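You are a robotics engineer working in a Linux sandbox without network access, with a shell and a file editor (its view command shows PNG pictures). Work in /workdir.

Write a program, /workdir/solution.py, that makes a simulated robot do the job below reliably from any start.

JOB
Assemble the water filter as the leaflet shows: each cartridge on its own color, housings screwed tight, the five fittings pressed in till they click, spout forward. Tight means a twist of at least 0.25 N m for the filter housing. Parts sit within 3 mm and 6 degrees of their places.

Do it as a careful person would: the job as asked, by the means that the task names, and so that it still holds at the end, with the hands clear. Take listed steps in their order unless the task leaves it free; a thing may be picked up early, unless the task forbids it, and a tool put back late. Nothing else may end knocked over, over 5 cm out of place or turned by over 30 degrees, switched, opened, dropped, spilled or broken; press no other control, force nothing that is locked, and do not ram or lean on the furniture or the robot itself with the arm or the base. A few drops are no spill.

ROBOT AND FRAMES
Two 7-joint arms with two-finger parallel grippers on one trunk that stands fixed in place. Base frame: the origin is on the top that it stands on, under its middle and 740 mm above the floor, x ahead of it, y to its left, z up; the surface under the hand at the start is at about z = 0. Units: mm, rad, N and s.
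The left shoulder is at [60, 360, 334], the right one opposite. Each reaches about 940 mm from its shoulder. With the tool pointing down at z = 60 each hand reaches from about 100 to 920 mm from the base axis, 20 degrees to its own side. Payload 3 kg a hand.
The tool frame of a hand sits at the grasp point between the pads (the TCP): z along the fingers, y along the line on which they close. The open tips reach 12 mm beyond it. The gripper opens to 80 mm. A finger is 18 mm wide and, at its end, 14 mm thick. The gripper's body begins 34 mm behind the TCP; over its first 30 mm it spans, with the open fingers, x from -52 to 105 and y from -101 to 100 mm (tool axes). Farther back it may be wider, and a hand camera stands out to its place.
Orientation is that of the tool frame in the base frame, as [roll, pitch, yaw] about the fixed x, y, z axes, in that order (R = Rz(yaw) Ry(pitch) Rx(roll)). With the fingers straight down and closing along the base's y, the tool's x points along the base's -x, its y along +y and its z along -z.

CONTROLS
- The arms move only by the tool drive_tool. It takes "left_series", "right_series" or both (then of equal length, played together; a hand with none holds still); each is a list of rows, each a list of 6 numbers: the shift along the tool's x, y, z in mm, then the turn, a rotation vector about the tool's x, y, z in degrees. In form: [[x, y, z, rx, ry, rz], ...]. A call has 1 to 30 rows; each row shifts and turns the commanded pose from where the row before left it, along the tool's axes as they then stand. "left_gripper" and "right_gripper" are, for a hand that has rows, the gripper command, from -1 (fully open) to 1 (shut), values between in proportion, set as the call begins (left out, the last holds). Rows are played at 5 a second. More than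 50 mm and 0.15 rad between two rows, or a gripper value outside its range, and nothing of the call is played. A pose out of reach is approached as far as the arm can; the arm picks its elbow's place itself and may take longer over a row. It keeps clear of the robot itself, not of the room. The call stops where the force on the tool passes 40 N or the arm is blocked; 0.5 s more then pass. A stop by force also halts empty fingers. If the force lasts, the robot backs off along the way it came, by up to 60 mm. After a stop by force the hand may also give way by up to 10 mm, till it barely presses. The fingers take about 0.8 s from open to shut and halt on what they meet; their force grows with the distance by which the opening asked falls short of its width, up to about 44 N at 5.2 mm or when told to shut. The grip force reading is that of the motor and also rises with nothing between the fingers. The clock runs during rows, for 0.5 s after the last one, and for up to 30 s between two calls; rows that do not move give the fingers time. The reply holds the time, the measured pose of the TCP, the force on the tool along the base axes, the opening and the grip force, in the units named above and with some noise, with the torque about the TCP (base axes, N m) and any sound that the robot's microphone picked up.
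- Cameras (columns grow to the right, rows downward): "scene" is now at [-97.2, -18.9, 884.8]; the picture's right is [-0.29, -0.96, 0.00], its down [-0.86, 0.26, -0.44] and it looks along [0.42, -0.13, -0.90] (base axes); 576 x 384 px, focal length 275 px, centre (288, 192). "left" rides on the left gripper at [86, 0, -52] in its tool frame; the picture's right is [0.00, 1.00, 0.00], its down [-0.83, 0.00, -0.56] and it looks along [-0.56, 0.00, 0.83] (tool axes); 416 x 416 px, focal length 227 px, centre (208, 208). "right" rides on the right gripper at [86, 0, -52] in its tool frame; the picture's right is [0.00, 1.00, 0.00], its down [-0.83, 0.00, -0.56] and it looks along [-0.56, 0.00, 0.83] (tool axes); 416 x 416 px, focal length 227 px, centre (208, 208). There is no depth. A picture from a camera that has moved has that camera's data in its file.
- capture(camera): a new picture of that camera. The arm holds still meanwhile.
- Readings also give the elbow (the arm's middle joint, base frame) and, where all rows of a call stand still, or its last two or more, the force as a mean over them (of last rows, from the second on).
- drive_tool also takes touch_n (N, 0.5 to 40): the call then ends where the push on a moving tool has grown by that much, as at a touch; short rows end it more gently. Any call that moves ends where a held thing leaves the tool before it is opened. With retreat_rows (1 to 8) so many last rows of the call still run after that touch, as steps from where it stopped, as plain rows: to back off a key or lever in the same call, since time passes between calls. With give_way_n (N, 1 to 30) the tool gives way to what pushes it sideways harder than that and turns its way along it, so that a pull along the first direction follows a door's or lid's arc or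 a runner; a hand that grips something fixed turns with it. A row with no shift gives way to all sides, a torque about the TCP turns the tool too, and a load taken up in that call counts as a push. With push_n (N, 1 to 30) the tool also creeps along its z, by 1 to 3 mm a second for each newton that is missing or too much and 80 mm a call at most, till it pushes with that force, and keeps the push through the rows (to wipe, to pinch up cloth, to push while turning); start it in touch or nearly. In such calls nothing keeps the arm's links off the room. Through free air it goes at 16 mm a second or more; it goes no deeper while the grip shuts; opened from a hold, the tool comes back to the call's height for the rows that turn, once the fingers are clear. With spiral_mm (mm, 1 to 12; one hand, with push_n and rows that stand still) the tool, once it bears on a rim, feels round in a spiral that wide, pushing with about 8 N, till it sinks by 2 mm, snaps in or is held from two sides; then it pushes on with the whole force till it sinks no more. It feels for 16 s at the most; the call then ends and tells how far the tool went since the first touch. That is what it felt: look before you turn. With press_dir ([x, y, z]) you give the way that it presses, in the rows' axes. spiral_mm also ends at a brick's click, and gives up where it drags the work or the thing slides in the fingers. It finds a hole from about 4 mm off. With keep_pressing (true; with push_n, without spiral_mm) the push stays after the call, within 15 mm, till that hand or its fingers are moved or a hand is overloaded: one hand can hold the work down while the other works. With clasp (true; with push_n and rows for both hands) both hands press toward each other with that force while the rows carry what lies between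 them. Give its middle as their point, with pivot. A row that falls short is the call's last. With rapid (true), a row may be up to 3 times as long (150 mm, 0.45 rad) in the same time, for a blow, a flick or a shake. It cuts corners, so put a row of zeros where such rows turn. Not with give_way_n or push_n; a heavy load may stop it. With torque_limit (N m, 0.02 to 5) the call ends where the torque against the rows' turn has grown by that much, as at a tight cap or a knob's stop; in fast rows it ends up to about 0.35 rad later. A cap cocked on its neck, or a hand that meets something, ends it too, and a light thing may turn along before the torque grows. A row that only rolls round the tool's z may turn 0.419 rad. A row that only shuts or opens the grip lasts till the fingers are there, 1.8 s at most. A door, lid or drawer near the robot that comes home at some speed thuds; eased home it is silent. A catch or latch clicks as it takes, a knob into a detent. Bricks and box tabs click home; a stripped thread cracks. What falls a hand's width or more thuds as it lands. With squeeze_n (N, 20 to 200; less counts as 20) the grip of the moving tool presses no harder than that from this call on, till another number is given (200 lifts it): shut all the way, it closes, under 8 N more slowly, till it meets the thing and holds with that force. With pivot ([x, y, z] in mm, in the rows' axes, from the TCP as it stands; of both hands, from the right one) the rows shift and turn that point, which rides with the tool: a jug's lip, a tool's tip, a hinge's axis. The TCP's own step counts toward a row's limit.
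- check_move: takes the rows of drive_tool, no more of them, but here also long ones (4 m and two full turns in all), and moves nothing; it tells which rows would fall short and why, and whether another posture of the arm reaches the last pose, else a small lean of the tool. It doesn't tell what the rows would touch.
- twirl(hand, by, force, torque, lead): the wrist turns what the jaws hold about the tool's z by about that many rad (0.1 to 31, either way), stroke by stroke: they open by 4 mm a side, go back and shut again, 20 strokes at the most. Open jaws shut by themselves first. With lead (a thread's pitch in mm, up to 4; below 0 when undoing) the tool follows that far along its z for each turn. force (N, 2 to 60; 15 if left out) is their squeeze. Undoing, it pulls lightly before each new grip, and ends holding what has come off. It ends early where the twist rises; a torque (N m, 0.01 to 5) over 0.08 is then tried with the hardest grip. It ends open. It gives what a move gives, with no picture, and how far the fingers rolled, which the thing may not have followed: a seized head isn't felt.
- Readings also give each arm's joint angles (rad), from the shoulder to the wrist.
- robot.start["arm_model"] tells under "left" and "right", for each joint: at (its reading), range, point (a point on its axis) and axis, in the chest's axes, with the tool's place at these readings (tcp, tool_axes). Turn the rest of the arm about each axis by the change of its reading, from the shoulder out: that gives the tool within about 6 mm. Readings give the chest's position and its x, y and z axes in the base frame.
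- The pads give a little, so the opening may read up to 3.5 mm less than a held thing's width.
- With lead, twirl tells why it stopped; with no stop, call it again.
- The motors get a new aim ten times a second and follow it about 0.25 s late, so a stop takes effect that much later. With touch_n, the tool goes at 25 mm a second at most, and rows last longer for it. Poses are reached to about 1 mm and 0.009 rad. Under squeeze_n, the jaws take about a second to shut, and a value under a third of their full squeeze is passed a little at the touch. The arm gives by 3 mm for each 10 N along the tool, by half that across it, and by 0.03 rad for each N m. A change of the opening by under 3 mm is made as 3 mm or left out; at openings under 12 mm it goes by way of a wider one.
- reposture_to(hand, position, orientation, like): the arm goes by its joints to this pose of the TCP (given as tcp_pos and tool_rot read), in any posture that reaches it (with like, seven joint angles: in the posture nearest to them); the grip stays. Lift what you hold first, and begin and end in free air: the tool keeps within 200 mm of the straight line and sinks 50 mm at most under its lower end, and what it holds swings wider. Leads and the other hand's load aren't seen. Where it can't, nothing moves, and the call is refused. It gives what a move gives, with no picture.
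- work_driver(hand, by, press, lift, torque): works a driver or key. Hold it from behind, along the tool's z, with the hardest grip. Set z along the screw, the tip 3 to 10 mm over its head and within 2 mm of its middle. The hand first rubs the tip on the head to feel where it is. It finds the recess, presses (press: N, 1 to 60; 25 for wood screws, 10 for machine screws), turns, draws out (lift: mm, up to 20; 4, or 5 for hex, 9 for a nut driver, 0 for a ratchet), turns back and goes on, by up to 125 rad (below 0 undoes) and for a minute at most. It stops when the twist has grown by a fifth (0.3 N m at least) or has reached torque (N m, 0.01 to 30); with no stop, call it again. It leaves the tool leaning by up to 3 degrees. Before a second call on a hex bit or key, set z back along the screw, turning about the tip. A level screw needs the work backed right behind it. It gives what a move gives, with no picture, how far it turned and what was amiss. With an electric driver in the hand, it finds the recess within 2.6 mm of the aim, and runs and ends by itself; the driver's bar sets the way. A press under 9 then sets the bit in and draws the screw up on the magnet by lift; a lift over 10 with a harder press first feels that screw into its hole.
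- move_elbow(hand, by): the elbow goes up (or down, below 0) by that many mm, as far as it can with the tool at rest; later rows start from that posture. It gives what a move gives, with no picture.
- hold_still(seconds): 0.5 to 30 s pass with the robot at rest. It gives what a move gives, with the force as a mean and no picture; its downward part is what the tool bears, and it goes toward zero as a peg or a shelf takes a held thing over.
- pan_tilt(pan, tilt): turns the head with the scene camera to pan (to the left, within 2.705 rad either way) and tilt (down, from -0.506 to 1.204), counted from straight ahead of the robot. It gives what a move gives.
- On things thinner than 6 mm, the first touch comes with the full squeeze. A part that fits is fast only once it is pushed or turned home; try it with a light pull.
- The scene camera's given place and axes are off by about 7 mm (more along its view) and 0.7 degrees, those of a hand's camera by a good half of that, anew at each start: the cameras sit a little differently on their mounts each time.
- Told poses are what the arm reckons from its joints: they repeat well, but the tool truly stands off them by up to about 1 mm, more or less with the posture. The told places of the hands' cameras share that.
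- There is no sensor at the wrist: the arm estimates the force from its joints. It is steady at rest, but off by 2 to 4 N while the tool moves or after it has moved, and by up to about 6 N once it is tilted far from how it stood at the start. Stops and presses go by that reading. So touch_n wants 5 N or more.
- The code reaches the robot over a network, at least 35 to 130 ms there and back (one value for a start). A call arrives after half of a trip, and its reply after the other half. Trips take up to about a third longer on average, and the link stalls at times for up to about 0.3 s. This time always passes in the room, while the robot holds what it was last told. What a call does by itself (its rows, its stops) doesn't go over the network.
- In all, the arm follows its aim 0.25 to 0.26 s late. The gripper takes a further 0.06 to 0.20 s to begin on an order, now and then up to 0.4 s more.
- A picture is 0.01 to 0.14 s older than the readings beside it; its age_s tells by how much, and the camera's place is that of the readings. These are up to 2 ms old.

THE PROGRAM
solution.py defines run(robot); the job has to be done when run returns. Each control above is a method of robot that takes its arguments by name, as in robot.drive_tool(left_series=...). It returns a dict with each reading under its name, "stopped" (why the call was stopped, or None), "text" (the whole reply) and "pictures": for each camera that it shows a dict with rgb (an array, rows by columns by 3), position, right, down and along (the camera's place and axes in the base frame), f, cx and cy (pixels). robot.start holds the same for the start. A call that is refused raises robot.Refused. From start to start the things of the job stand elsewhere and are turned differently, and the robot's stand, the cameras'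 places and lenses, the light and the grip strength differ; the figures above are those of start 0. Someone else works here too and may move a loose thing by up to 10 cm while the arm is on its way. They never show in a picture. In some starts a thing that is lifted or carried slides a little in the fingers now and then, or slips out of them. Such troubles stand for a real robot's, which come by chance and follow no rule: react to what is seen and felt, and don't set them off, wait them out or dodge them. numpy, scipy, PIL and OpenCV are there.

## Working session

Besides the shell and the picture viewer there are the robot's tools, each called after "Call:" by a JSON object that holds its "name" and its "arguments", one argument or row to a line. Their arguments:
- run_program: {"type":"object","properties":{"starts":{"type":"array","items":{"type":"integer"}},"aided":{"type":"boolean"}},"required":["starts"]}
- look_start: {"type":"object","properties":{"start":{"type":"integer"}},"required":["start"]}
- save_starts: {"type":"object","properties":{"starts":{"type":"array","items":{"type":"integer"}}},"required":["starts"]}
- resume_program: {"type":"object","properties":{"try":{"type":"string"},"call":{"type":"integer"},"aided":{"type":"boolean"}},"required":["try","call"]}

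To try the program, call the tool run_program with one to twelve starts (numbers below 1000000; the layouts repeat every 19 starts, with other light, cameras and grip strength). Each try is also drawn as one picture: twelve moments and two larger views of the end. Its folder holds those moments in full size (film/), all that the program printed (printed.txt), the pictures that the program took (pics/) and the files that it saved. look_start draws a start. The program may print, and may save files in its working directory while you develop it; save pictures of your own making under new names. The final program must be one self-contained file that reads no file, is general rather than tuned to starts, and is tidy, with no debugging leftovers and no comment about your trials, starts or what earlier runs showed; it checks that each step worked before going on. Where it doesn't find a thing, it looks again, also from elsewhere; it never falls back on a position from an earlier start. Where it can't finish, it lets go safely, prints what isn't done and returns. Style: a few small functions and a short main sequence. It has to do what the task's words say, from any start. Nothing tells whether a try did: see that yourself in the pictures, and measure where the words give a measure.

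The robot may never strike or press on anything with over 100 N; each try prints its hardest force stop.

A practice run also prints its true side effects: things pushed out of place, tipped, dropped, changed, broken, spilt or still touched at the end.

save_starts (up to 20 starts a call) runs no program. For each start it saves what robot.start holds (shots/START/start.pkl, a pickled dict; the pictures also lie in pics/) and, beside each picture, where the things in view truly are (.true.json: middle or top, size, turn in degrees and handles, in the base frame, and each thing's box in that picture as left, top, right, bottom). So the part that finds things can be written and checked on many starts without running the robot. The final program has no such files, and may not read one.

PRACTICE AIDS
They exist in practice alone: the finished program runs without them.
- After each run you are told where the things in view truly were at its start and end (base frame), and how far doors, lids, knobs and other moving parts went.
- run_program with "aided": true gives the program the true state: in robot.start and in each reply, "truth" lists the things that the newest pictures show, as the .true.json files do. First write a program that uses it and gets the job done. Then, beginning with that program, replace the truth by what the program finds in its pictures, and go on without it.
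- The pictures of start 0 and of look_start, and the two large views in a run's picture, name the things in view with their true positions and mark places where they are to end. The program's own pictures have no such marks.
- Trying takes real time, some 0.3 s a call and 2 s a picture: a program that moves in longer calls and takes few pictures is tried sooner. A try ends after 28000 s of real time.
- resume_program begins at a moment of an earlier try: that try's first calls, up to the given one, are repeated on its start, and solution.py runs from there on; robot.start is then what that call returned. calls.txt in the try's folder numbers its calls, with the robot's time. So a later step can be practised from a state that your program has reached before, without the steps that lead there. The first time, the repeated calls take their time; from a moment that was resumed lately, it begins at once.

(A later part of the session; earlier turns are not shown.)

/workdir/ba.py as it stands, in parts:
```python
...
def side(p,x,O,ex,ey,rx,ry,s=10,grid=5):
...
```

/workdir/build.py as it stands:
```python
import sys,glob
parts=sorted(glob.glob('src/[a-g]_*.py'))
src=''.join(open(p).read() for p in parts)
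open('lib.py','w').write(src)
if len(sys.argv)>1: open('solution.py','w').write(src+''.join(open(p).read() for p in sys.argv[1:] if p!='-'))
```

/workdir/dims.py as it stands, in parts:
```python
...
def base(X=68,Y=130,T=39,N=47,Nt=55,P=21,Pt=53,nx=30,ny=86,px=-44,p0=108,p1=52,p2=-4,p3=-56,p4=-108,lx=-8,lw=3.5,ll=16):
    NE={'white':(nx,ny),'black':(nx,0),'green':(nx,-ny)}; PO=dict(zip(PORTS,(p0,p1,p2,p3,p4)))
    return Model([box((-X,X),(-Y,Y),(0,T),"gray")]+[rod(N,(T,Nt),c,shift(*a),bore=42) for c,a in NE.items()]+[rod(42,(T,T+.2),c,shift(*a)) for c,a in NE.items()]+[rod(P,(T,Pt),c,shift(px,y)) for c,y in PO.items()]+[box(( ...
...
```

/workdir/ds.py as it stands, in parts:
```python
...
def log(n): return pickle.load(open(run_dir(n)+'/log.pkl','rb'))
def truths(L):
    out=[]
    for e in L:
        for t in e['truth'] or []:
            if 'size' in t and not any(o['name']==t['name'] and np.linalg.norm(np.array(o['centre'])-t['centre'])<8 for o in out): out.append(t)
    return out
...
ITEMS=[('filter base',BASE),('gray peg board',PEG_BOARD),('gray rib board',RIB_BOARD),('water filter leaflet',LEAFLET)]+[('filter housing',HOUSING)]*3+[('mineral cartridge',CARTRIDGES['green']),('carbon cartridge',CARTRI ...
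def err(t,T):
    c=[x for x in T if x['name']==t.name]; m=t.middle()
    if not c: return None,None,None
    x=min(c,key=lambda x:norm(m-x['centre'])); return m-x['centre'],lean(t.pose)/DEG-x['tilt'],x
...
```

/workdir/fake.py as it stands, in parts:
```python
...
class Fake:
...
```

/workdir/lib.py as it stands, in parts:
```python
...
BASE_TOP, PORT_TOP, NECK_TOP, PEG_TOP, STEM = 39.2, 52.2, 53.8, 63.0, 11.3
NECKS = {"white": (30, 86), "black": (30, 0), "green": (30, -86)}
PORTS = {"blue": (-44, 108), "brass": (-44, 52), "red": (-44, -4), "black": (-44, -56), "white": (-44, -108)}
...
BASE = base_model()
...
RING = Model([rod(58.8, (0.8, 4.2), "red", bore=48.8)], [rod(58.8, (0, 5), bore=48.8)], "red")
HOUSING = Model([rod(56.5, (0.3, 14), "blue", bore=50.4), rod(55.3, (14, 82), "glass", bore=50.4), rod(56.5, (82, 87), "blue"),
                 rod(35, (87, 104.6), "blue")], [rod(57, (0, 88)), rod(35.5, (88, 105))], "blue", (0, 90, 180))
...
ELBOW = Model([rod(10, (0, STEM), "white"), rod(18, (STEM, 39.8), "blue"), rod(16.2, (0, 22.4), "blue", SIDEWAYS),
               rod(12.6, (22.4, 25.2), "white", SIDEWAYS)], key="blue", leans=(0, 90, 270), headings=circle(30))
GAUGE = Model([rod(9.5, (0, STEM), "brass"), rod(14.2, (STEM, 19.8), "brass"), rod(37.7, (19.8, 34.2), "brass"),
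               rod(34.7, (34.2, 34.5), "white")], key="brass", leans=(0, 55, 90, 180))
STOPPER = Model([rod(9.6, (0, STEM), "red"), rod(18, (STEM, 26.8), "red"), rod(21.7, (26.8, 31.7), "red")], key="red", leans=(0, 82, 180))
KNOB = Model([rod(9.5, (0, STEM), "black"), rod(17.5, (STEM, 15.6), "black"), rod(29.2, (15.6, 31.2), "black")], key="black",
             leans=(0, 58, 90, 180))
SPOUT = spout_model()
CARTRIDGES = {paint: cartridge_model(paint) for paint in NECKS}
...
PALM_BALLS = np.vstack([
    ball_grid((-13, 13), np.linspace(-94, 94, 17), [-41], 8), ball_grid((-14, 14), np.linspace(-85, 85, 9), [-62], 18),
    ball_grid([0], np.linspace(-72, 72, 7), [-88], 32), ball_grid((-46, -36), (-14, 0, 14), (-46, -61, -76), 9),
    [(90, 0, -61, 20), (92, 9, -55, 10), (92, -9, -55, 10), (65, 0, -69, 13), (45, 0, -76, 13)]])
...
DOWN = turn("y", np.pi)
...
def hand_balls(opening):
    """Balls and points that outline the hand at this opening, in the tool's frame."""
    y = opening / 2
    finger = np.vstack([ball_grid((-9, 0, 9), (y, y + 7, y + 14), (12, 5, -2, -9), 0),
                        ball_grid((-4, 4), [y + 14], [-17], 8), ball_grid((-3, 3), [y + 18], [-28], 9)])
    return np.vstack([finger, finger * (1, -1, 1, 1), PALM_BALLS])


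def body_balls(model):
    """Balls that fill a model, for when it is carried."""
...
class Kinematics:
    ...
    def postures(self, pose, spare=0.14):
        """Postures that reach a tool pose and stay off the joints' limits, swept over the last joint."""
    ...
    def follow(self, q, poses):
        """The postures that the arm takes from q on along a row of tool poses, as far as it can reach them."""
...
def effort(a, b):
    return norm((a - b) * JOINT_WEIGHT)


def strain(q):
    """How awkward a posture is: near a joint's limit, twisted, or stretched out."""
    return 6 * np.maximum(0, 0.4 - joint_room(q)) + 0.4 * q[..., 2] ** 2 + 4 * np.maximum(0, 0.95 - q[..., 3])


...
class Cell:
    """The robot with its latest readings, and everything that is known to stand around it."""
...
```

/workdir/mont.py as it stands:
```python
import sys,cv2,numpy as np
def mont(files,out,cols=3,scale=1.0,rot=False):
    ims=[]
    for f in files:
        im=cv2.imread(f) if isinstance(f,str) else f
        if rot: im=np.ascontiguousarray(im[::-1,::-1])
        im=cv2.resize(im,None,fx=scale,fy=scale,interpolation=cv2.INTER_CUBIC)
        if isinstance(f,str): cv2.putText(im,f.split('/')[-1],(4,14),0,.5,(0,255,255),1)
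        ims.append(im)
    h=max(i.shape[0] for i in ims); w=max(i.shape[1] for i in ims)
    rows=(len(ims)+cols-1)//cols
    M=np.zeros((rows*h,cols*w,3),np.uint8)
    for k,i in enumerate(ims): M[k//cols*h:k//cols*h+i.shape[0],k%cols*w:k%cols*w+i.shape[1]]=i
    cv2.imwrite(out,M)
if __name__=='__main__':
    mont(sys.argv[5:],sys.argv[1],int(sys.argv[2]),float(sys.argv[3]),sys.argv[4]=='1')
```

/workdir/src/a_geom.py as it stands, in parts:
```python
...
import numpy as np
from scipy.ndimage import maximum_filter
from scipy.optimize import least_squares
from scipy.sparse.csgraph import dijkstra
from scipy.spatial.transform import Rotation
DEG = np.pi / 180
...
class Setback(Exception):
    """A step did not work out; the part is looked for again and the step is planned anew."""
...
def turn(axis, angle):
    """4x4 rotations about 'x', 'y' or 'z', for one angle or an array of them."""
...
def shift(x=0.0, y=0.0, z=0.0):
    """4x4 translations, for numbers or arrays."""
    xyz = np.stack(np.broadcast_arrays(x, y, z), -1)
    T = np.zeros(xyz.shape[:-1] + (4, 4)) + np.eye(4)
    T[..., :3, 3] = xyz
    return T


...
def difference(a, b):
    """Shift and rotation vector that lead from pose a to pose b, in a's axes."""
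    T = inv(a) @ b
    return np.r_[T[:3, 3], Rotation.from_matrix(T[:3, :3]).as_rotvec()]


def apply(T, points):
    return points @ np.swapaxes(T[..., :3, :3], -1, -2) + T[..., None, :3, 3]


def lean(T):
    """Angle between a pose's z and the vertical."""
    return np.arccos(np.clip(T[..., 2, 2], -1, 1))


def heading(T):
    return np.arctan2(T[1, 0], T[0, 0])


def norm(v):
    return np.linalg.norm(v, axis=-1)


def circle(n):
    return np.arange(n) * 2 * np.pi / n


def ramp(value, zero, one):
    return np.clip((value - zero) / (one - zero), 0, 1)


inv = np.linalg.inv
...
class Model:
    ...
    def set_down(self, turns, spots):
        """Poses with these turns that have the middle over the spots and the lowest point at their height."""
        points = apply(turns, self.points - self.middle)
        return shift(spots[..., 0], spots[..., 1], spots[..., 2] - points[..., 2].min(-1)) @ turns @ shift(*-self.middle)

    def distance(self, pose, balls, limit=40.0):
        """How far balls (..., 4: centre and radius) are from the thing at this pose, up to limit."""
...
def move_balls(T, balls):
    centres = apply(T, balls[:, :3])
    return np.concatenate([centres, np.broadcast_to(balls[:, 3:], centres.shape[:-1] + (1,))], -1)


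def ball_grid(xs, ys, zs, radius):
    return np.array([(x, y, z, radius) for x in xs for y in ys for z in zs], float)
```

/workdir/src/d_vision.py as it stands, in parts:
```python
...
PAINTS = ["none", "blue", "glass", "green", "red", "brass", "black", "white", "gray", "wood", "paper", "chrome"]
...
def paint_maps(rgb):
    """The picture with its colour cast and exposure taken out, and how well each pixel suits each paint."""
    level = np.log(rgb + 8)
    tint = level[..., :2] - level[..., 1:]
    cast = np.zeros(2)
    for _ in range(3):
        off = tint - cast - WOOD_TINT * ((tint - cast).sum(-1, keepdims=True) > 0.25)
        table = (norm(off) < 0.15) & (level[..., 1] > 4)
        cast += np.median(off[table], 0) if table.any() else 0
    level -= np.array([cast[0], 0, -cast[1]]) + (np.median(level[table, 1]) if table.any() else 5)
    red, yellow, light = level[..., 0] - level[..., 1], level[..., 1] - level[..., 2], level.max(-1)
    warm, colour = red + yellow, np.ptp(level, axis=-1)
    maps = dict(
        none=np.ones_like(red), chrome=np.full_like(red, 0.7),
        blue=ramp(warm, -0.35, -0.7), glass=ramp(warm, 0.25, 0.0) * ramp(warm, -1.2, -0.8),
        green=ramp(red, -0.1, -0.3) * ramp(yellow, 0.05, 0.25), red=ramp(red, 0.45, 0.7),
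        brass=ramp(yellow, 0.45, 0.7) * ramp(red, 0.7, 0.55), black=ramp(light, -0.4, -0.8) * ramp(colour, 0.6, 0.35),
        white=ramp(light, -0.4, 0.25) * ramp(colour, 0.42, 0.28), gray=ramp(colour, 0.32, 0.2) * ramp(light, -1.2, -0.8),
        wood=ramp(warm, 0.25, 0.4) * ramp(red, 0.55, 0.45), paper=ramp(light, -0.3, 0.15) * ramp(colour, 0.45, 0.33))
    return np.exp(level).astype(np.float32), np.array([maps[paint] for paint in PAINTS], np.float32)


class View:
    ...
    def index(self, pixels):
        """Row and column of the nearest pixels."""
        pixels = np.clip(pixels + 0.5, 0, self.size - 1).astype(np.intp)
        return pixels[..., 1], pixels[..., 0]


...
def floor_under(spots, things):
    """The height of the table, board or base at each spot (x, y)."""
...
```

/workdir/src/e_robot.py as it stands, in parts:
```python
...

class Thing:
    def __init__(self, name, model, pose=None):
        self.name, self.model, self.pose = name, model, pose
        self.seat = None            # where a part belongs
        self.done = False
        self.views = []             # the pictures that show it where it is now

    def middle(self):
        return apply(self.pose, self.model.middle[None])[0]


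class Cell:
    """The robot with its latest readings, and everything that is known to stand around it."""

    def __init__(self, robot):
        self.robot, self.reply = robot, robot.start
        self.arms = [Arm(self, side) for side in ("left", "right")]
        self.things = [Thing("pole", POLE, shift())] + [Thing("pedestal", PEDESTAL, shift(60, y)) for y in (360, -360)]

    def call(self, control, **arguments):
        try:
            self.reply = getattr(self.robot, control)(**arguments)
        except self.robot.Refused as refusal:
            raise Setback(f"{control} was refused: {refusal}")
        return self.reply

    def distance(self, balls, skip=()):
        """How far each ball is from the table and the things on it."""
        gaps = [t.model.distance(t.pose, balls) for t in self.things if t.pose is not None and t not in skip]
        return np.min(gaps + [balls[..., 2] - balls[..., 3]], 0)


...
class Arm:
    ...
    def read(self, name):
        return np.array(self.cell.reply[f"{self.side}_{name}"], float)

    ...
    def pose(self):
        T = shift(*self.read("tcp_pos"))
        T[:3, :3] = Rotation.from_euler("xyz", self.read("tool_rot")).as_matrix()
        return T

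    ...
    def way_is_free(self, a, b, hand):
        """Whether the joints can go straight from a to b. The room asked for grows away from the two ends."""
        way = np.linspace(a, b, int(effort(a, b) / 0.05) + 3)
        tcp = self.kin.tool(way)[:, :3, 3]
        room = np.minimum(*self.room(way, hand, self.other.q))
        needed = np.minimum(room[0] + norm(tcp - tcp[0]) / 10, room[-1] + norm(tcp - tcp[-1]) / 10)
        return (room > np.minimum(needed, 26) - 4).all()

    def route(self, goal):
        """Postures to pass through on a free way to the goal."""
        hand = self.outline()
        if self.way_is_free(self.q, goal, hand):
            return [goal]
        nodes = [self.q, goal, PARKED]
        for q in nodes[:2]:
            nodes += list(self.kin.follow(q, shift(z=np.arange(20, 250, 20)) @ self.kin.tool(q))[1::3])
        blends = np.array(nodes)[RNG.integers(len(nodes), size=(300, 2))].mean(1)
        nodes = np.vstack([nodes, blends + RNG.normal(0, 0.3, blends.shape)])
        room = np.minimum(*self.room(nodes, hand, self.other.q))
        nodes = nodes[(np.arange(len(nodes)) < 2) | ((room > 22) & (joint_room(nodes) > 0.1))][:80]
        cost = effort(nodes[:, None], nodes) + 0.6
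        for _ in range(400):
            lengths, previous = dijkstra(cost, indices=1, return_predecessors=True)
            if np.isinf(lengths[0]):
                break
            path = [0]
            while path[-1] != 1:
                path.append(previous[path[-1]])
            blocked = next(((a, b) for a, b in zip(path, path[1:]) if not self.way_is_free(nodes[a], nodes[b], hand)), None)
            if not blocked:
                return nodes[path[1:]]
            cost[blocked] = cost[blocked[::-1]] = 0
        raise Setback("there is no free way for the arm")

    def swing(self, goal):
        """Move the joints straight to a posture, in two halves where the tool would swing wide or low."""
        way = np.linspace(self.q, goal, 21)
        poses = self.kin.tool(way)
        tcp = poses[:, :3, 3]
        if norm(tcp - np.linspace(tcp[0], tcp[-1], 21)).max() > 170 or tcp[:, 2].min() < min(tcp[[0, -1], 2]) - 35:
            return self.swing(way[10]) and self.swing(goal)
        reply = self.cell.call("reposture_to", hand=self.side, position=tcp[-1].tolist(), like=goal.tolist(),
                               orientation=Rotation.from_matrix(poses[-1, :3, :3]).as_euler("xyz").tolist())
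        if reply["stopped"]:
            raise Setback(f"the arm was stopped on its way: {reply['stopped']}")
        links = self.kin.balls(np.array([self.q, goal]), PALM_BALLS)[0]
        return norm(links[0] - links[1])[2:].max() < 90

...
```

View /workdir/start0/pics/000_scene.png

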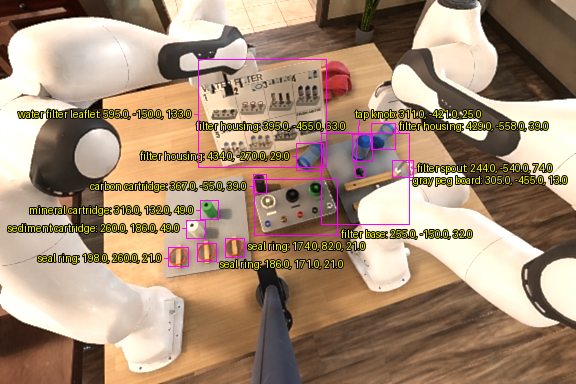

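```bash
cd /workdir && export OMP_NUM_THREADS=1 && cat > t.py <<'E'
from ds import *
for n in range(19):
    T=truths(log(n)); s=''
    b=[t for t in T if t['name']=='filter base'][0]
    for k in ('sediment','carbon','mineral','housing','elbow','gauge','stopper','knob'):
        for t in T:
            if k in t['name']: s+=f" {k[:3]}({t['centre'][0]:.0f},{t['centre'][1]:.0f},{t['centre'][2]:.0f}"+(f"|{t['tilt']}" if t['tilt']>3 else '')+')'
    print(n,b['centre'][:2],s)
T=truths(log(0))
for t in T: print(t)
E
python3 t.py; cat runs/00[4-7]*/printed.txt | head -5; ls runs
```

```text
0 [255.0, -150.0]  sed(260,186,49) car(367,-55,39) min(316,132,49) hou(434,-270,29|90) hou(395,-455,63) hou(429,-558,39|90) elb(227,-452,19|90) gau(148,-612,13|55) sto(134,-499,14|102) kno(311,-421,25|90)
1 [305.0, 150.0]  sed(475,475,49) car(490,173,39) min(344,480,49) hou(415,35,29|90) hou(518,-129,37|89) hou(442,-314,33|99) elb(220,-291,19|90) gau(177,-41,18) sto(334,-324,9|83) kno(404,-94,26)
2 [305.0, 150.0]  sed(350,454,49) car(435,241,39) min(306,541,49) hou(494,-60,38|90) hou(408,-95,39|90) hou(462,-219,39|90) elb(149,-72,9|90) gau(155,-180,18) sto(206,-81,20|82) kno(319,-293,26)
3 [305.0, 150.0]  sed(451,472,49) car(488,269,39) min(369,479,49) hou(489,-49,38|90) hou(534,-159,35|82) hou(417,-149,39|90) elb(181,-72,14|90) gau(172,-17,18) sto(132,-227,10|82) kno(467,-130,25|90)
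4 [305.0, 50.0]  sed(490,319,49) car(427,152,39) min(367,546,18|90) hou(444,-3,29|90) hou(415,-233,39|90) hou(483,-389,38|89) elb(152,-212,9|90) gau(158,-167,18|180) sto(172,-445,10|82) kno(371,-310,26)
5 [305.0, 150.0]  sed(390,460,49) car(380,335,49) min(349,581,49) hou(435,173,29|90) hou(489,-171,39|90) hou(516,-273,38|89) elb(177,-126,11|101) gau(277,-293,28) sto(218,-292,20|82) kno(410,-143,26)
6 [305.0, 150.0]  sed(464,396,49) car(492,307,49) min(327,635,18|90) hou(441,23,29|90) hou(516,-180,39|90) hou(503,-55,38|91) elb(203,-218,19|90) gau(221,-320,19|90) sto(152,-192,10|82) kno(361,-170,25|90)
7 [305.0, 150.0]  sed(419,483,49) car(471,232,39) min(332,473,49) hou(422,50,29|90) hou(491,-216,39|90) hou(371,-186,39|90) elb(155,-216,9|90) gau(282,-292,28) sto(165,-147,16|180) kno(381,-95,26)
8 [305.0, 150.0]  sed(404,490,49) car(411,150,39) min(426,556,49) hou(490,109,29|90) hou(425,-159,39|90) hou(471,-271,39|90) elb(135,-92,9|90) gau(197,-166,28) sto(178,18,10|82) kno(352,-130,26)
9 [305.0, 150.0]  sed(415,504,49) car(474,260,39) min(329,516,49) hou(416,99,29|90) hou(397,-153,39|90) hou(503,-261,38|89) elb(179,-238,13|64) gau(299,-312,13|55) sto(169,-118,10|82) kno(356,-293,26)
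10 [305.0, 150.0]  sed(464,478,49) car(476,233,39) min(352,525,49) hou(506,49,29|90) hou(430,-183,39|90) hou(479,-279,38|89) elb(161,-162,9|90) gau(260,-304,18) sto(157,-234,9|83) kno(325,-279,26)
11 [305.0, -50.0]  sed(397,236,49) car(432,-109,39) min(324,390,49) hou(377,-245,63) hou(399,-328,39|90) hou(432,-417,39|90) elb(152,-215,9|90) gau(225,-244,28) sto(237,-460,19|83) kno(516,-413,26)
12 [305.0, 150.0]  sed(362,475,49) car(426,270,18|90) min(456,438,49) hou(397,-83,39|90) hou(394,-159,38|90) hou(470,-244,38|90) elb(177,-51,14|90) gau(205,-138,28) sto(185,-285,13|99) kno(371,-257,26)
13 [305.0, 50.0]  sed(439,464,49) car(333,259,49) min(464,369,49) hou(453,0,29|90) hou(479,-214,39|90) hou(493,-346,39|90) elb(205,-302,19|90) gau(232,-402,18) sto(150,-247,9|83) kno(366,-248,26)
14 [305.0, 50.0]  sed(488,276,49) car(495,127,39) min(340,489,49) hou(433,0,29|90) hou(435,-192,39|90) hou(404,-310,39|90) elb(186,-160,19|90) gau(166,-241,18) sto(252,-430,9|83) kno(580,-324,16|180)
15 [305.0, -100.0]  sed(309,349,49) car(503,-185,39) min(446,155,49) hou(492,-251,35|102) hou(397,-414,39|90) hou(473,-512,39|90) elb(287,-566,12|90) gau(293,-371,28) sto(265,-434,19|82) kno(309,-276,26)
16 [305.0, -150.0]  sed(302,327,18|90) car(421,-142,39) min(423,273,49) hou(451,-325,38|90) hou(453,-402,38|90) hou(523,-536,37|88) elb(207,-543,19|90) gau(276,-448,28) sto(131,-546,9|83) kno(361,-446,26)
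17 [305.0, -150.0]  sed(457,148,49) car(394,49,49) min(321,275,49) hou(473,-136,29|90) hou(418,-461,39|90) hou(434,-599,37|109) elb(168,-597,9|90) gau(173,-463,13|55) sto(295,-402,19|83) kno(372,-660,16|180)
18 [305.0, 50.0]  sed(398,402,49) car(418,178,39) min(424,488,49) hou(445,-44,29|90) hou(372,-181,39|90) hou(467,-242,39|90) hou(493,41,29|90) elb(270,-133,19|90) gau(147,-166,18) sto(288,-438,9|83) kno(343,-254,26)
{'name': 'seal ring', 'centre': [198.0, 260.0, 21.0], 'size': [59.0, 58.0, 5.0], 'yaw': -98.0, 'tilt': 0, 'foot_top_z': [18.0, 23.0]}
{'name': 'sediment cartridge', 'centre': [260.0, 186.0, 49.0], 'size': [38.0, 38.0, 78.0], 'yaw': 95.0, 'tilt': 0, 'foot_top_z': [10.0, 88.0]}
{'name': 'seal ring', 'centre': [186.0, 171.0, 21.0], 'size': [59.0, 58.0, 5.0], 'yaw': -98.0, 'tilt': 0, 'foot_top_z': [18.0, 23.0]}
{'name': 'carbon cartridge', 'centre': [367.0, -55.0, 39.0], 'size': [38.0, 38.0, 78.0], 'yaw': -110.0, 'tilt': 0, 'foot_top_z': [0.0, 78.0]}
{'name': 'seal ring', 'centre': [174.0, 82.0, 21.0], 'size': [59.0, 58.0, 5.0], 'yaw': -98.0, 'tilt': 0, 'foot_top_z': [18.0, 23.0]}
{'name': 'mineral cartridge', 'centre': [316.0, 132.0, 49.0], 'size': [38.0, 38.0, 78.0], 'yaw': 79.0, 'tilt': 0, 'foot_top_z': [10.0, 88.0]}
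{'name': 'filter housing', 'centre': [434.0, -270.0, 29.0], 'size': [57.0, 57.0, 105.0], 'yaw': 34.0, 'tilt': 90, 'foot_top_z': [-11.0, 68.0]}
{'name': 'filter housing', 'centre': [395.0, -455.0, 63.0], 'size': [57.0, 57.0, 105.0], 'yaw': -90.0, 'tilt': 0, 'foot_top_z': [10.0, 115.0]}
{'name': 'filter housing', 'centre': [429.0, -558.0, 39.0], 'size': [57.0, 57.0, 105.0], 'yaw': -146.0, 'tilt': 90, 'foot_top_z': [-2.0, 79.0]}
{'name': 'inlet elbow', 'centre': [227.0, -452.0, 19.0], 'size': [34.0, 18.0, 41.0], 'yaw': -91.0, 'tilt': 90, 'foot_top_z': [9.0, 28.0]}
{'name': 'tap knob', 'centre': [311.0, -421.0, 25.0], 'size': [30.0, 30.0, 32.0], 'yaw': -89.0, 'tilt': 90, 'foot_top_z': [6.0, 43.0]}
{'name': 'filter spout', 'centre': [244.0, -540.0, 74.0], 'size': [19.0, 66.0, 122.0], 'yaw': -90.0, 'tilt': 2, 'foot_top_z': [12.0, 136.0]}
{'name': 'water filter leaflet', 'centre': [595.0, -150.0, 133.0], 'size': [420.0, 193.0, 265.0], 'yaw': -90.0, 'tilt': 0, 'foot_top_z': [0.0, 265.0]}
{'name': 'gray peg board', 'centre': [305.0, -455.0, 13.0], 'size': [280.0, 330.0, 26.0], 'yaw': -90.0, 'tilt': 0, 'foot_top_z': [0.0, 26.0]}
{'name': 'filter base', 'centre': [255.0, -150.0, 32.0], 'size': [260.0, 136.0, 63.0], 'yaw': -90.0, 'tilt': 0, 'foot_top_z': [0.0, 63.0]}
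{'name': 'pressure gauge', 'centre': [148.0, -612.0, 13.0], 'size': [38.0, 38.0, 35.0], 'yaw': -24.0, 'tilt': 55, 'foot_top_z': [-18.0, 45.0]}
{'name': 'flush stopper', 'centre': [134.0, -499.0, 14.0], 'size': [22.0, 22.0, 32.0], 'yaw': 146.0, 'tilt': 102, 'foot_top_z': [-2.0, 30.0]}
{'name': 'gray rib board', 'centre': [290.0, 157.0, 9.0], 'size': [280.0, 330.0, 18.0], 'yaw': -98.0, 'tilt': 0, 'foot_top_z': [0.0, 18.0]}
/workdir/runs/004_start10 True
2 drive_tool t 3.2 right [399.4, -100.5, 299.9] F [-2.2, -0.4, 0.9] T [-0.11, -0.21, 0.02] op 79.9 0.0 q [1.152, -0.367, -0.483, 2.503, -0.202, 0.974, 0.812] [] real 0.9
3 reposture_to t 4.1 right [399.8, -100.2, 299.8] F [-2.5, -0.2, 0.3] T [-0.1, -0.23, 0.04] op 79.9 0.0 q [1.117, -0.358, -0.449, 2.501, -0.185, 0.972, 0.798] [] real 0.6
4 drive_tool t 5.3 right [399.9, -99.9, 250.0] F [-3.1, -0.5, 0.4] T [-0.19, -0.34, -0.06] op 79.9 0.0 q [1.114, -0.271, -0.464, 2.567, -0.164, 0.824, 0.775] [] real 0.8
5 drive_tool t 6.6 right [400.2, -99.9, 300.1] F [-3.4, -1.1, 0.9] T [0.08, -0.32, 0.16] op 79.9 0.1 q [1.093, -0.353, -0.426, 2.501, -0.173, 0.972, 0.789] [] real 1.0
002_start10
003_start9
004_start10
005_start11
006_start8
007_start0
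008_start0
008_start1
008_start2
009_start10
009_start11
009_start12
009_start13
009_start14
009_start3
009_start4
009_start5
009_start6
009_start7
009_start8
009_start9
010_start15
010_start16
010_start17
010_start18
```

```bash
cd /workdir
python3 - <<'E'
import re
p='src/a_geom.py'; s=open(p).read()
s=s.replace("from scipy.ndimage import maximum_filter\nfrom scipy.optimize import least_squares\n","")
s=s.replace('''def ball_grid(xs, ys, zs, radius):
    return np.array([(x, y, z, radius) for x in xs for y in ys for z in zs], float)
''','''def ball_grid(xs, ys, zs, radius):
    return np.array([(x, y, z, radius) for x in xs for y in ys for z in zs], float)


def cheapest_path(cost, true_cost, patience):
    """The cheapest path from node 0 to node 1, or None.

    cost holds a guess for each edge (0: no edge); true_cost is asked only for edges on promising paths.
    """
    known = np.zeros(cost.shape, bool)
    for _ in range(patience):
        lengths, previous = dijkstra(cost, directed=False, indices=1, return_predecessors=True)
        if np.isinf(lengths[0]):
            break
        path = [0]
        while path[-1] != 1:
            path.append(previous[path[-1]])
        for a, b in zip(path, path[1:]):
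            if not known[a, b]:
                guess, known[a, b], known[b, a] = max(cost[a, b], cost[b, a]), True, True
                cost[a, b] = cost[b, a] = true_cost(a, b)
                if not 0 < cost[a, b] <= guess:
                    break
        else:
            return path
    return None
''')
open(p,'w').write(s)
p='src/e_robot.py'; s=open(p).read()
a=s.index("        cost = effort(nodes[:, None], nodes) + 0.6"); b=s.index("    def swing(")
s=s[:a]+'''        cost = effort(nodes[:, None], nodes) + 0.6
        path = cheapest_path(cost, lambda a, b: cost[a, b] * self.way_is_free(nodes[a], nodes[b], hand), 400)
        if not path:
            raise Setback("there is no free way for the arm")
        return nodes[path[1:]]

'''+s[b:]
a=s.index("class Thing:"); b=s.index("class Cell:")
s=s[:a]+'''class Thing:
    def __init__(self, name, model, pose=None):
        self.name, self.model, self.pose = name, model, pose
        self.views = []             # the pictures that show it where it is now

    def middle(self):
        return apply(self.pose, self.model.middle[None])[0]


'''+s[b:]
open(p,'w').write(s)
p='src/d_vision.py'; s=open(p).read()
s=s.replace("np.array([maps[paint] for paint in PAINTS], np.float32)","np.array([maps[paint] for paint in PAINTS], np.float16)")
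open(p,'w').write(s)
E
cat > src/f_plan.py <<'E'
# ---------------------------------------------------------------- planning how a part gets to its seat

Grip = namedtuple("Grip", "frame width cost seats")     # seats: good for mounting the part
Hold = namedtuple("Hold", "cost arm grip tool rise q")  # q: the posture at rise mm above the tool's pose
FINGER_PLAY = 10.0
TIP_ROOM = 2.0


def tip_reach(tilt):
    """How far the finger tips reach below the TCP when the hand leans about its closing line."""
    return 12 * abs(np.cos(tilt)) + 9 * abs(np.sin(tilt))


def side_grips(width, height, tilts, cost=0.0, seats=True, lying=np.inf, top=np.inf, frame=np.eye(4)):
    """Grips across a part at a height, with the hand leaning from the part's axis by the tilts, to either side.

    lying is the height of the axis when the part lies, top the part's length: with them the grips are
    moved so that the tips clear the table when the part lies or stands on its head.
    """
    grips = []
    for tilt in sorted({sign * t * DEG for t in tilts for sign in (1, -1)}):
        aside = max(tip_reach(np.pi / 2 - tilt) + TIP_ROOM - lying, 0) * (abs(tilt) > 35 * DEG)
        z = min(height, top - tip_reach(tilt) - TIP_ROOM) if abs(tilt) > 115 * DEG else height
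        grips.append(Grip(frame @ shift(np.sign(tilt) * aside, 0, z) @ turn("y", tilt) @ DOWN, width,
                          cost + 0.5 * min(abs(tilt), 1.5), seats and abs(tilt) < 80 * DEG))
    return grips


def end_grips(model, lying, rolls=(0,)):
    """Grips from end to end of a lying fitting."""
    return [Grip(shift(z=model.middle[2]) @ turn("z", roll) @ shift(max(15 + TIP_ROOM - lying, 0)) @ turn("x", flip) @ turn("y", tilt - np.pi / 2),
                 model.high[2], 2.0, False) for roll in rolls for flip in (np.pi / 2, -np.pi / 2) for tilt in (0,)]


class Kind:
    """How a kind of part is handled: its grips, and the leans at which it may be set down, with their risks."""

    def __init__(self, model, grips, stops, reversible=False):
        self.model, self.grips, self.stops, self.balls = model, grips, stops, body_balls(model)
        self.symmetries = turn("z", circle(24 if model.round else 1))
        if reversible:
            self.symmetries = np.vstack([self.symmetries, shift(z=model.high[2]) @ turn("x", np.pi) @ self.symmetries])


ANY_TILT = (0, 15, 30, 45, 60, 75, 90, 110, 135)
ACROSS = turn("z", np.pi / 2)
RING_KIND = Kind(RING, [grip for tilt in (0, 20, 35) for side in (1, -1)
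                        for grip in side_grips(5, tip_reach(tilt * DEG) + 1.5, [tilt], frame=shift(y=26.9 * side), cost=tilt / 30)], {0: 0})
HOUSING_KIND = Kind(HOUSING, side_grips(35, 103, [0]) + side_grips(35, 105, (25, 45, 55), 1.0, False) + side_grips(35, 101, (75, 90), 1.0, False)
                    + side_grips(56, 79, (45, 55), 0, False) + side_grips(56, 62, (75, 90, 105), 0, False) + side_grips(56, 10, [130], 0, False),
                    {0: 0, 90: 1})
CARTRIDGE_KINDS = {paint: Kind(model, side_grips(37.3, 63, (0, 15, 30)) + side_grips(37.3, 63, (45, 60, 90), seats=False), {0: 0, 90: 1}, True)
                   for paint, model in CARTRIDGES.items()}
GAUGE_KIND = Kind(GAUGE, side_grips(37.7, 30, ANY_TILT, lying=19, top=34.5) + end_grips(GAUGE, 19), {55: 0, 90: 1, 180: 0, 0: 3})
KNOB_KIND = Kind(KNOB, side_grips(29.2, 26, ANY_TILT, lying=14.6, top=31.2) + end_grips(KNOB, 14.6), {90: 0, 180: 0, 0: 3})
STOPPER_KIND = Kind(STOPPER, side_grips(21.7, 28, ANY_TILT, lying=10, top=31.7) + end_grips(STOPPER, 9), {82: 0, 180: 0, 0: 3})
ELBOW_KIND = Kind(ELBOW, [grip for side in (ACROSS, inv(ACROSS))
                          for grip in side_grips(34.2, 30.5, ANY_TILT, lying=9, top=39.8, frame=shift(8.1) @ side)]
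                  + end_grips(ELBOW, 9, circle(24))
                  + [grip for a in circle(12) for grip in side_grips(18, 10, (65, 90, 115), 2.0, False, 9, frame=turn("z", a))],
                  {90: 0, 270: 0, 180: 1})
SPOUT_KIND = Kind(SPOUT, [grip for a in (0, np.pi) for grip in side_grips(8.6, 94, (0, 15, 30), frame=turn("z", a))]
                  + [grip for a in circle(8) for grip in side_grips(19.4, 28, (60, 75, 90, 110), 1.0, lying=9.7, frame=turn("z", a))],
                  {90: 0, 270: 0})


class Part(Thing):
    def __init__(self, name, kind, place):
        super().__init__(name, kind.model)
        self.kind, self.place = kind, place     # place: its seat in the frame of the filter base
        self.done = False
        self.failures = []                      # tool poses at which handling it has gone wrong


def find_hold(arm, part, grip, pose):
    """The best way for an arm to come straight down to a grip on the part at this pose, or None."""
    cell, hand = arm.cell, hand_balls(grip.width + FINGER_PLAY)
    tools = pose @ part.kind.symmetries @ grip.frame
    tools = tools[(lean(tools) > 95 * DEG) & (move_balls(tools, hand) @ (0, 0, 1, -1) > 0.5).all(-1)]
    if not len(tools) or norm(pose[:3, 3] - arm.kin.shoulder[:3, 3]) > 950:
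        return None
    balls = move_balls(shift(z=np.array([0, 6, 20, 45])[:, None]) @ tools, hand)
    room = cell.distance(balls, [part]).min(-1)
    free = (room.min(0) > 0.3) & (part.model.distance(pose, balls).min((0, 2)) > 0.3)
    options = []
    for tool, gap in zip(tools[free], room[1:, free].min(0)):
        q = arm.kin.postures(tool, 0.09)
        cost = strain(q) + 3 * ramp(gap, 8, 0) + 2.5 * sum(norm(difference(tool, f) / (20, 20, 20, 0.4, 0.4, 0.4)) < 1 for f in part.failures)
        options += [(cost[i], tool, q[i]) for i in np.argsort(cost)[:24:3]]
    options = sorted(options, key=lambda option: option[0])[:60]
    if not options:
        return None
    room = arm.room(np.array([q for _, _, q in options]), hand[:1], skip=[part])[0]
    options = [(cost + 2 * ramp(gap, 35, 10), tool, q) for (cost, tool, q), gap in zip(options, room) if gap > 10]
    load = np.vstack([hand, move_balls(inv(grip.frame), part.kind.balls)])
    for cost, tool, q in sorted(options, key=lambda option: option[0])[:6]:
        rises = np.arange(40, 170, 15)
        balls = move_balls(shift(z=rises) @ tool, load)
        clear = np.minimum(cell.distance(balls, [part]).min(-1), part.model.distance(pose, balls[:, :len(hand)]).min(-1)) > 15
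        rises = np.r_[20, rises[:clear.argmax() + 1]]
        way = arm.kin.follow(q, shift(z=rises) @ tool)
        if clear.any() and len(way) == len(rises) and arm.room(way, hand[:1], skip=[part])[0].min() > 10:
            return Hold(cost + strain(way[-1]) / 2, arm, grip, tool, rises[-1], way[-1])
    return None


def free_spots(cell, part, count=14):
    """Level spots with room around them, as (x, y, z) with a cost each."""
    spots = np.mgrid[110:720:10, -600:600:10].reshape(2, -1).T + (0, cell.base.pose[1, 3])
    floor = floor_under(spots, cell.things).reshape(61, -1)
    steps = cv2.morphologyEx(floor, cv2.MORPH_GRADIENT, np.ones((3, 3))) > 1
    taken = (cell.distance(np.c_[spots, np.full((len(spots), 2), (16, 0))], [part]) < 4.5).reshape(floor.shape)
    taken[-1] = taken[:, 0] = taken[:, -1] = True
    level, room = (10 * cv2.distanceTransform(np.uint8(~mask), cv2.DIST_L2, 5).ravel() for mask in (steps, taken))
    cost = 2 * ramp(room - part.model.radius, 70, 15) + norm(spots - cell.base.pose[:2, 3]) / 400
    cost += sum(2 * ramp(norm(spots - arm.kin.shoulder[:2, 3]), 330, 200) for arm in cell.arms)
    cost[(level < part.model.radius * 0.8) | (room < part.model.radius + 15)] = np.inf
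    found = []
    while len(found) < count and np.isfinite(cost.min()):
        best = cost.argmin()
        found.append((np.r_[spots[best], floor.flat[best]], cost[best]))
        cost[norm(spots - spots[best]) < 70] = np.inf
    return found


def stopovers(cell, part):
    """Poses in which the part can be left to be gripped anew, with a cost each."""
    stops = []
    for spot, cost in free_spots(cell, part):
        for angle, risk in part.kind.stops.items():
            headings = circle(1 if part.model.round and angle % 180 == 0 else 8)
            stops += [(pose, cost + risk) for pose in part.model.set_down(turn("z", headings) @ turn("x", angle * DEG), spot)]
    if not part.model.round:
        stops += [(cell.seat(part) @ shift(z=3) @ turn("z", a), 3.0) for a in circle(12)[1:]]
    return stops


def plan(cell, part):
    """The next move on the cheapest way to the part's seat: where to take it, where to put it, and whether that is the seat.

    The graph's nodes are poses of the part and ways of holding it; each hold is an edge between the two.
    """
    poses, costs = zip((part.pose, 0), (cell.seat(part), 0), *stopovers(cell, part))
    holders = [(arm, grip) for arm in cell.arms for grip in part.kind.grips]
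    holds, n = {}, len(poses)

    def true_cost(a, b):
        i, j = min(a, b), max(a, b)
        if (i, j) not in holds:
            holds[i, j] = find_hold(holders[j - n][0], part, holders[j - n][1], poses[i])
        return holds[i, j].cost + holds[i, j].grip.cost / 2 + costs[i] / 2 + 2 if holds[i, j] else 0

    cost = np.zeros((n + len(holders),) * 2)
    for j, (arm, grip) in enumerate(holders, n):
        tools = np.array(poses)[:, None] @ part.kind.symmetries @ grip.frame
        low = np.einsum("psk,bk->psb", tools[..., 2, :], np.c_[PALM_BALLS[:, :3], np.ones(len(PALM_BALLS))]) - PALM_BALLS[:, 3]
        away = norm(np.array(poses)[:, :2, 3] - arm.kin.shoulder[:2, 3])
        possible = ((low.min(-1) > 0) & (lean(tools) > 95 * DEG)).any(1) & (away < 850)
        cost[:n, j] = possible * (3 + grip.cost / 2 + np.array(costs) / 2 + ramp(np.abs(away - 520), 120, 300))
        cost[0, j], cost[1, j] = true_cost(0, j), grip.seats and true_cost(1, j)
    path = cheapest_path(cost, true_cost, 1500)
    if not path:
        raise Setback("no grip leads to its seat")
    return holds[0, path[1]], holds[path[2], path[1]], path[2] == 1
E
python3 - <<'E'
p='/workdir/src/e_robot.py'; s=open(p).read()
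s=s.replace('''    def call(self, control, **arguments):''','''    def seat(self, part):
        return self.base.pose @ part.place

    def call(self, control, **arguments):''')
s=s.replace('''shift(60, y)) for y in (360, -360)]
''','''shift(60, y)) for y in (360, -360)]
        self.base = Thing("filter base", BASE)
''')
open(p,'w').write(s)
E
python3 build.py
```

```text
(no output)
```

```bash
cd /workdir && export OMP_NUM_THREADS=1 && cat > tp.py <<'E'
"offline planner test on fitted poses"
from ds import *
import sys,time,fake
def parts():
    P=[Part('seal ring',RING_KIND,shift(*at,BASE_TOP)) for at in NECKS.values()]
    P+=[Part(n+' cartridge',CARTRIDGE_KINDS[p],shift(*NECKS[p],BASE_TOP)) for n,p in(('sediment','white'),('carbon','black'),('mineral','green'))]
    P+=[Part('filter housing',HOUSING_KIND,shift(*at,44.5)) for at in NECKS.values()]
    for n,k,p,a in(('inlet elbow',ELBOW_KIND,'blue',90),('pressure gauge',GAUGE_KIND,'brass',0),('flush stopper',STOPPER_KIND,'red',0),('tap knob',KNOB_KIND,'black',0),('filter spout',SPOUT_KIND,'white',0)):
        P.append(Part(n,k,shift(*PORTS[p],PORT_TOP-STEM)@turn('z',a*DEG)))
    return P
def level(m,P):
    return P@turn('z',np.arctan2(P[2,1],P[2,0])) if m.round and lean(P)>.1 else P
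for n in map(int,sys.argv[1:]):
    f,ce=pickle.load(open(f'v/fit{n}.pkl','rb')); cell=Cell(fake.Fake(lib,n)); P=parts(); M=dict(ITEMS); T=truths(log(n))
    for k,pose in f[3:]:
        p=next((p for p in P if p.name==k and p.pose is None),None)
        if p:
            p.pose=pose; d,dl,x=err(p,T)
            if p.model is RING: pose=shift(*pose[:2,3],18)
            else:
                if x['tilt']==0: pose=np.eye(4) if p.model.round else turn('z',heading(pose))
                if x['tilt']==180: pose=turn('x',np.pi)
                pose=shift(*(x['centre']-apply(pose,p.model.middle[None])[0]))@pose
                low=apply(pose,p.model.points); fl=floor_under(low[:,:2],cell.things)
                if p.model is not SPOUT: pose=shift(z=np.clip((fl-low[:,2]).max(),0,2))@pose
            p.pose=level(p.model,pose); cell.things.append(p)
        elif k=='filter base': cell.base.pose=pose; cell.things.append(cell.base)
        else: cell.things.append(Thing(k,M[k],pose))
    out=''; t0=time.time()
    for p in P:
        out+=' '+p.name.split()[-1][:3]+':'
        for i in range(5):
            t=time.time()
            try: a,b,last=plan(cell,p)
            except Setback as e: out+='FAIL'; break
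            G=a.grip.frame; out+=f"{a.arm.side[0]}{np.arccos(-G[2,2])/DEG:.0f}({a.cost:.0f},{b.cost:.0f})"+('' if last else f'>{lean(b.tool@inv(G))/DEG:.0f}>')+('' if time.time()-t<5 else f'[{time.time()-t:.0f}s]')
            p.pose=level(p.model,b.tool@inv(G))
            if last: break
        p.pose=cell.seat(p)
    print(n,'%.0fs'%(time.time()-t0),out,flush=True)
E
timeout 500 python3 tp.py 0 1
```

```text
0 32s  rin:FAIL rin:FAIL rin:FAIL car:r15(0,0) car:l0(0,0) car:l30(0,0) hou:l90(1,1)>90>r45(0,0)>0>r0(0,1) hou:r130(0,0)>90>r45(0,0)>0>l0(2,0) hou:r45(0,0)>0>l0(2,0) elb:FAIL gau:r15(0,2) sto:r90(4,0)>82>r45(0,4) kno:r45(0,0)>90>l45(0,3) spo:r30(2,5)>0>l15(0,1)
1 25s  rin:FAIL rin:FAIL rin:FAIL car:l30(0,0) car:r0(0,0) car:l30(0,0) hou:r75(0,0)>0>r0(0,0) hou:r45(0,0)>0>r0(0,0) hou:r55(0,0)>0>r0(0,0) elb:FAIL gau:r30(0,0) sto:FAIL kno:r30(0,0) spo:l0(0,1)
```

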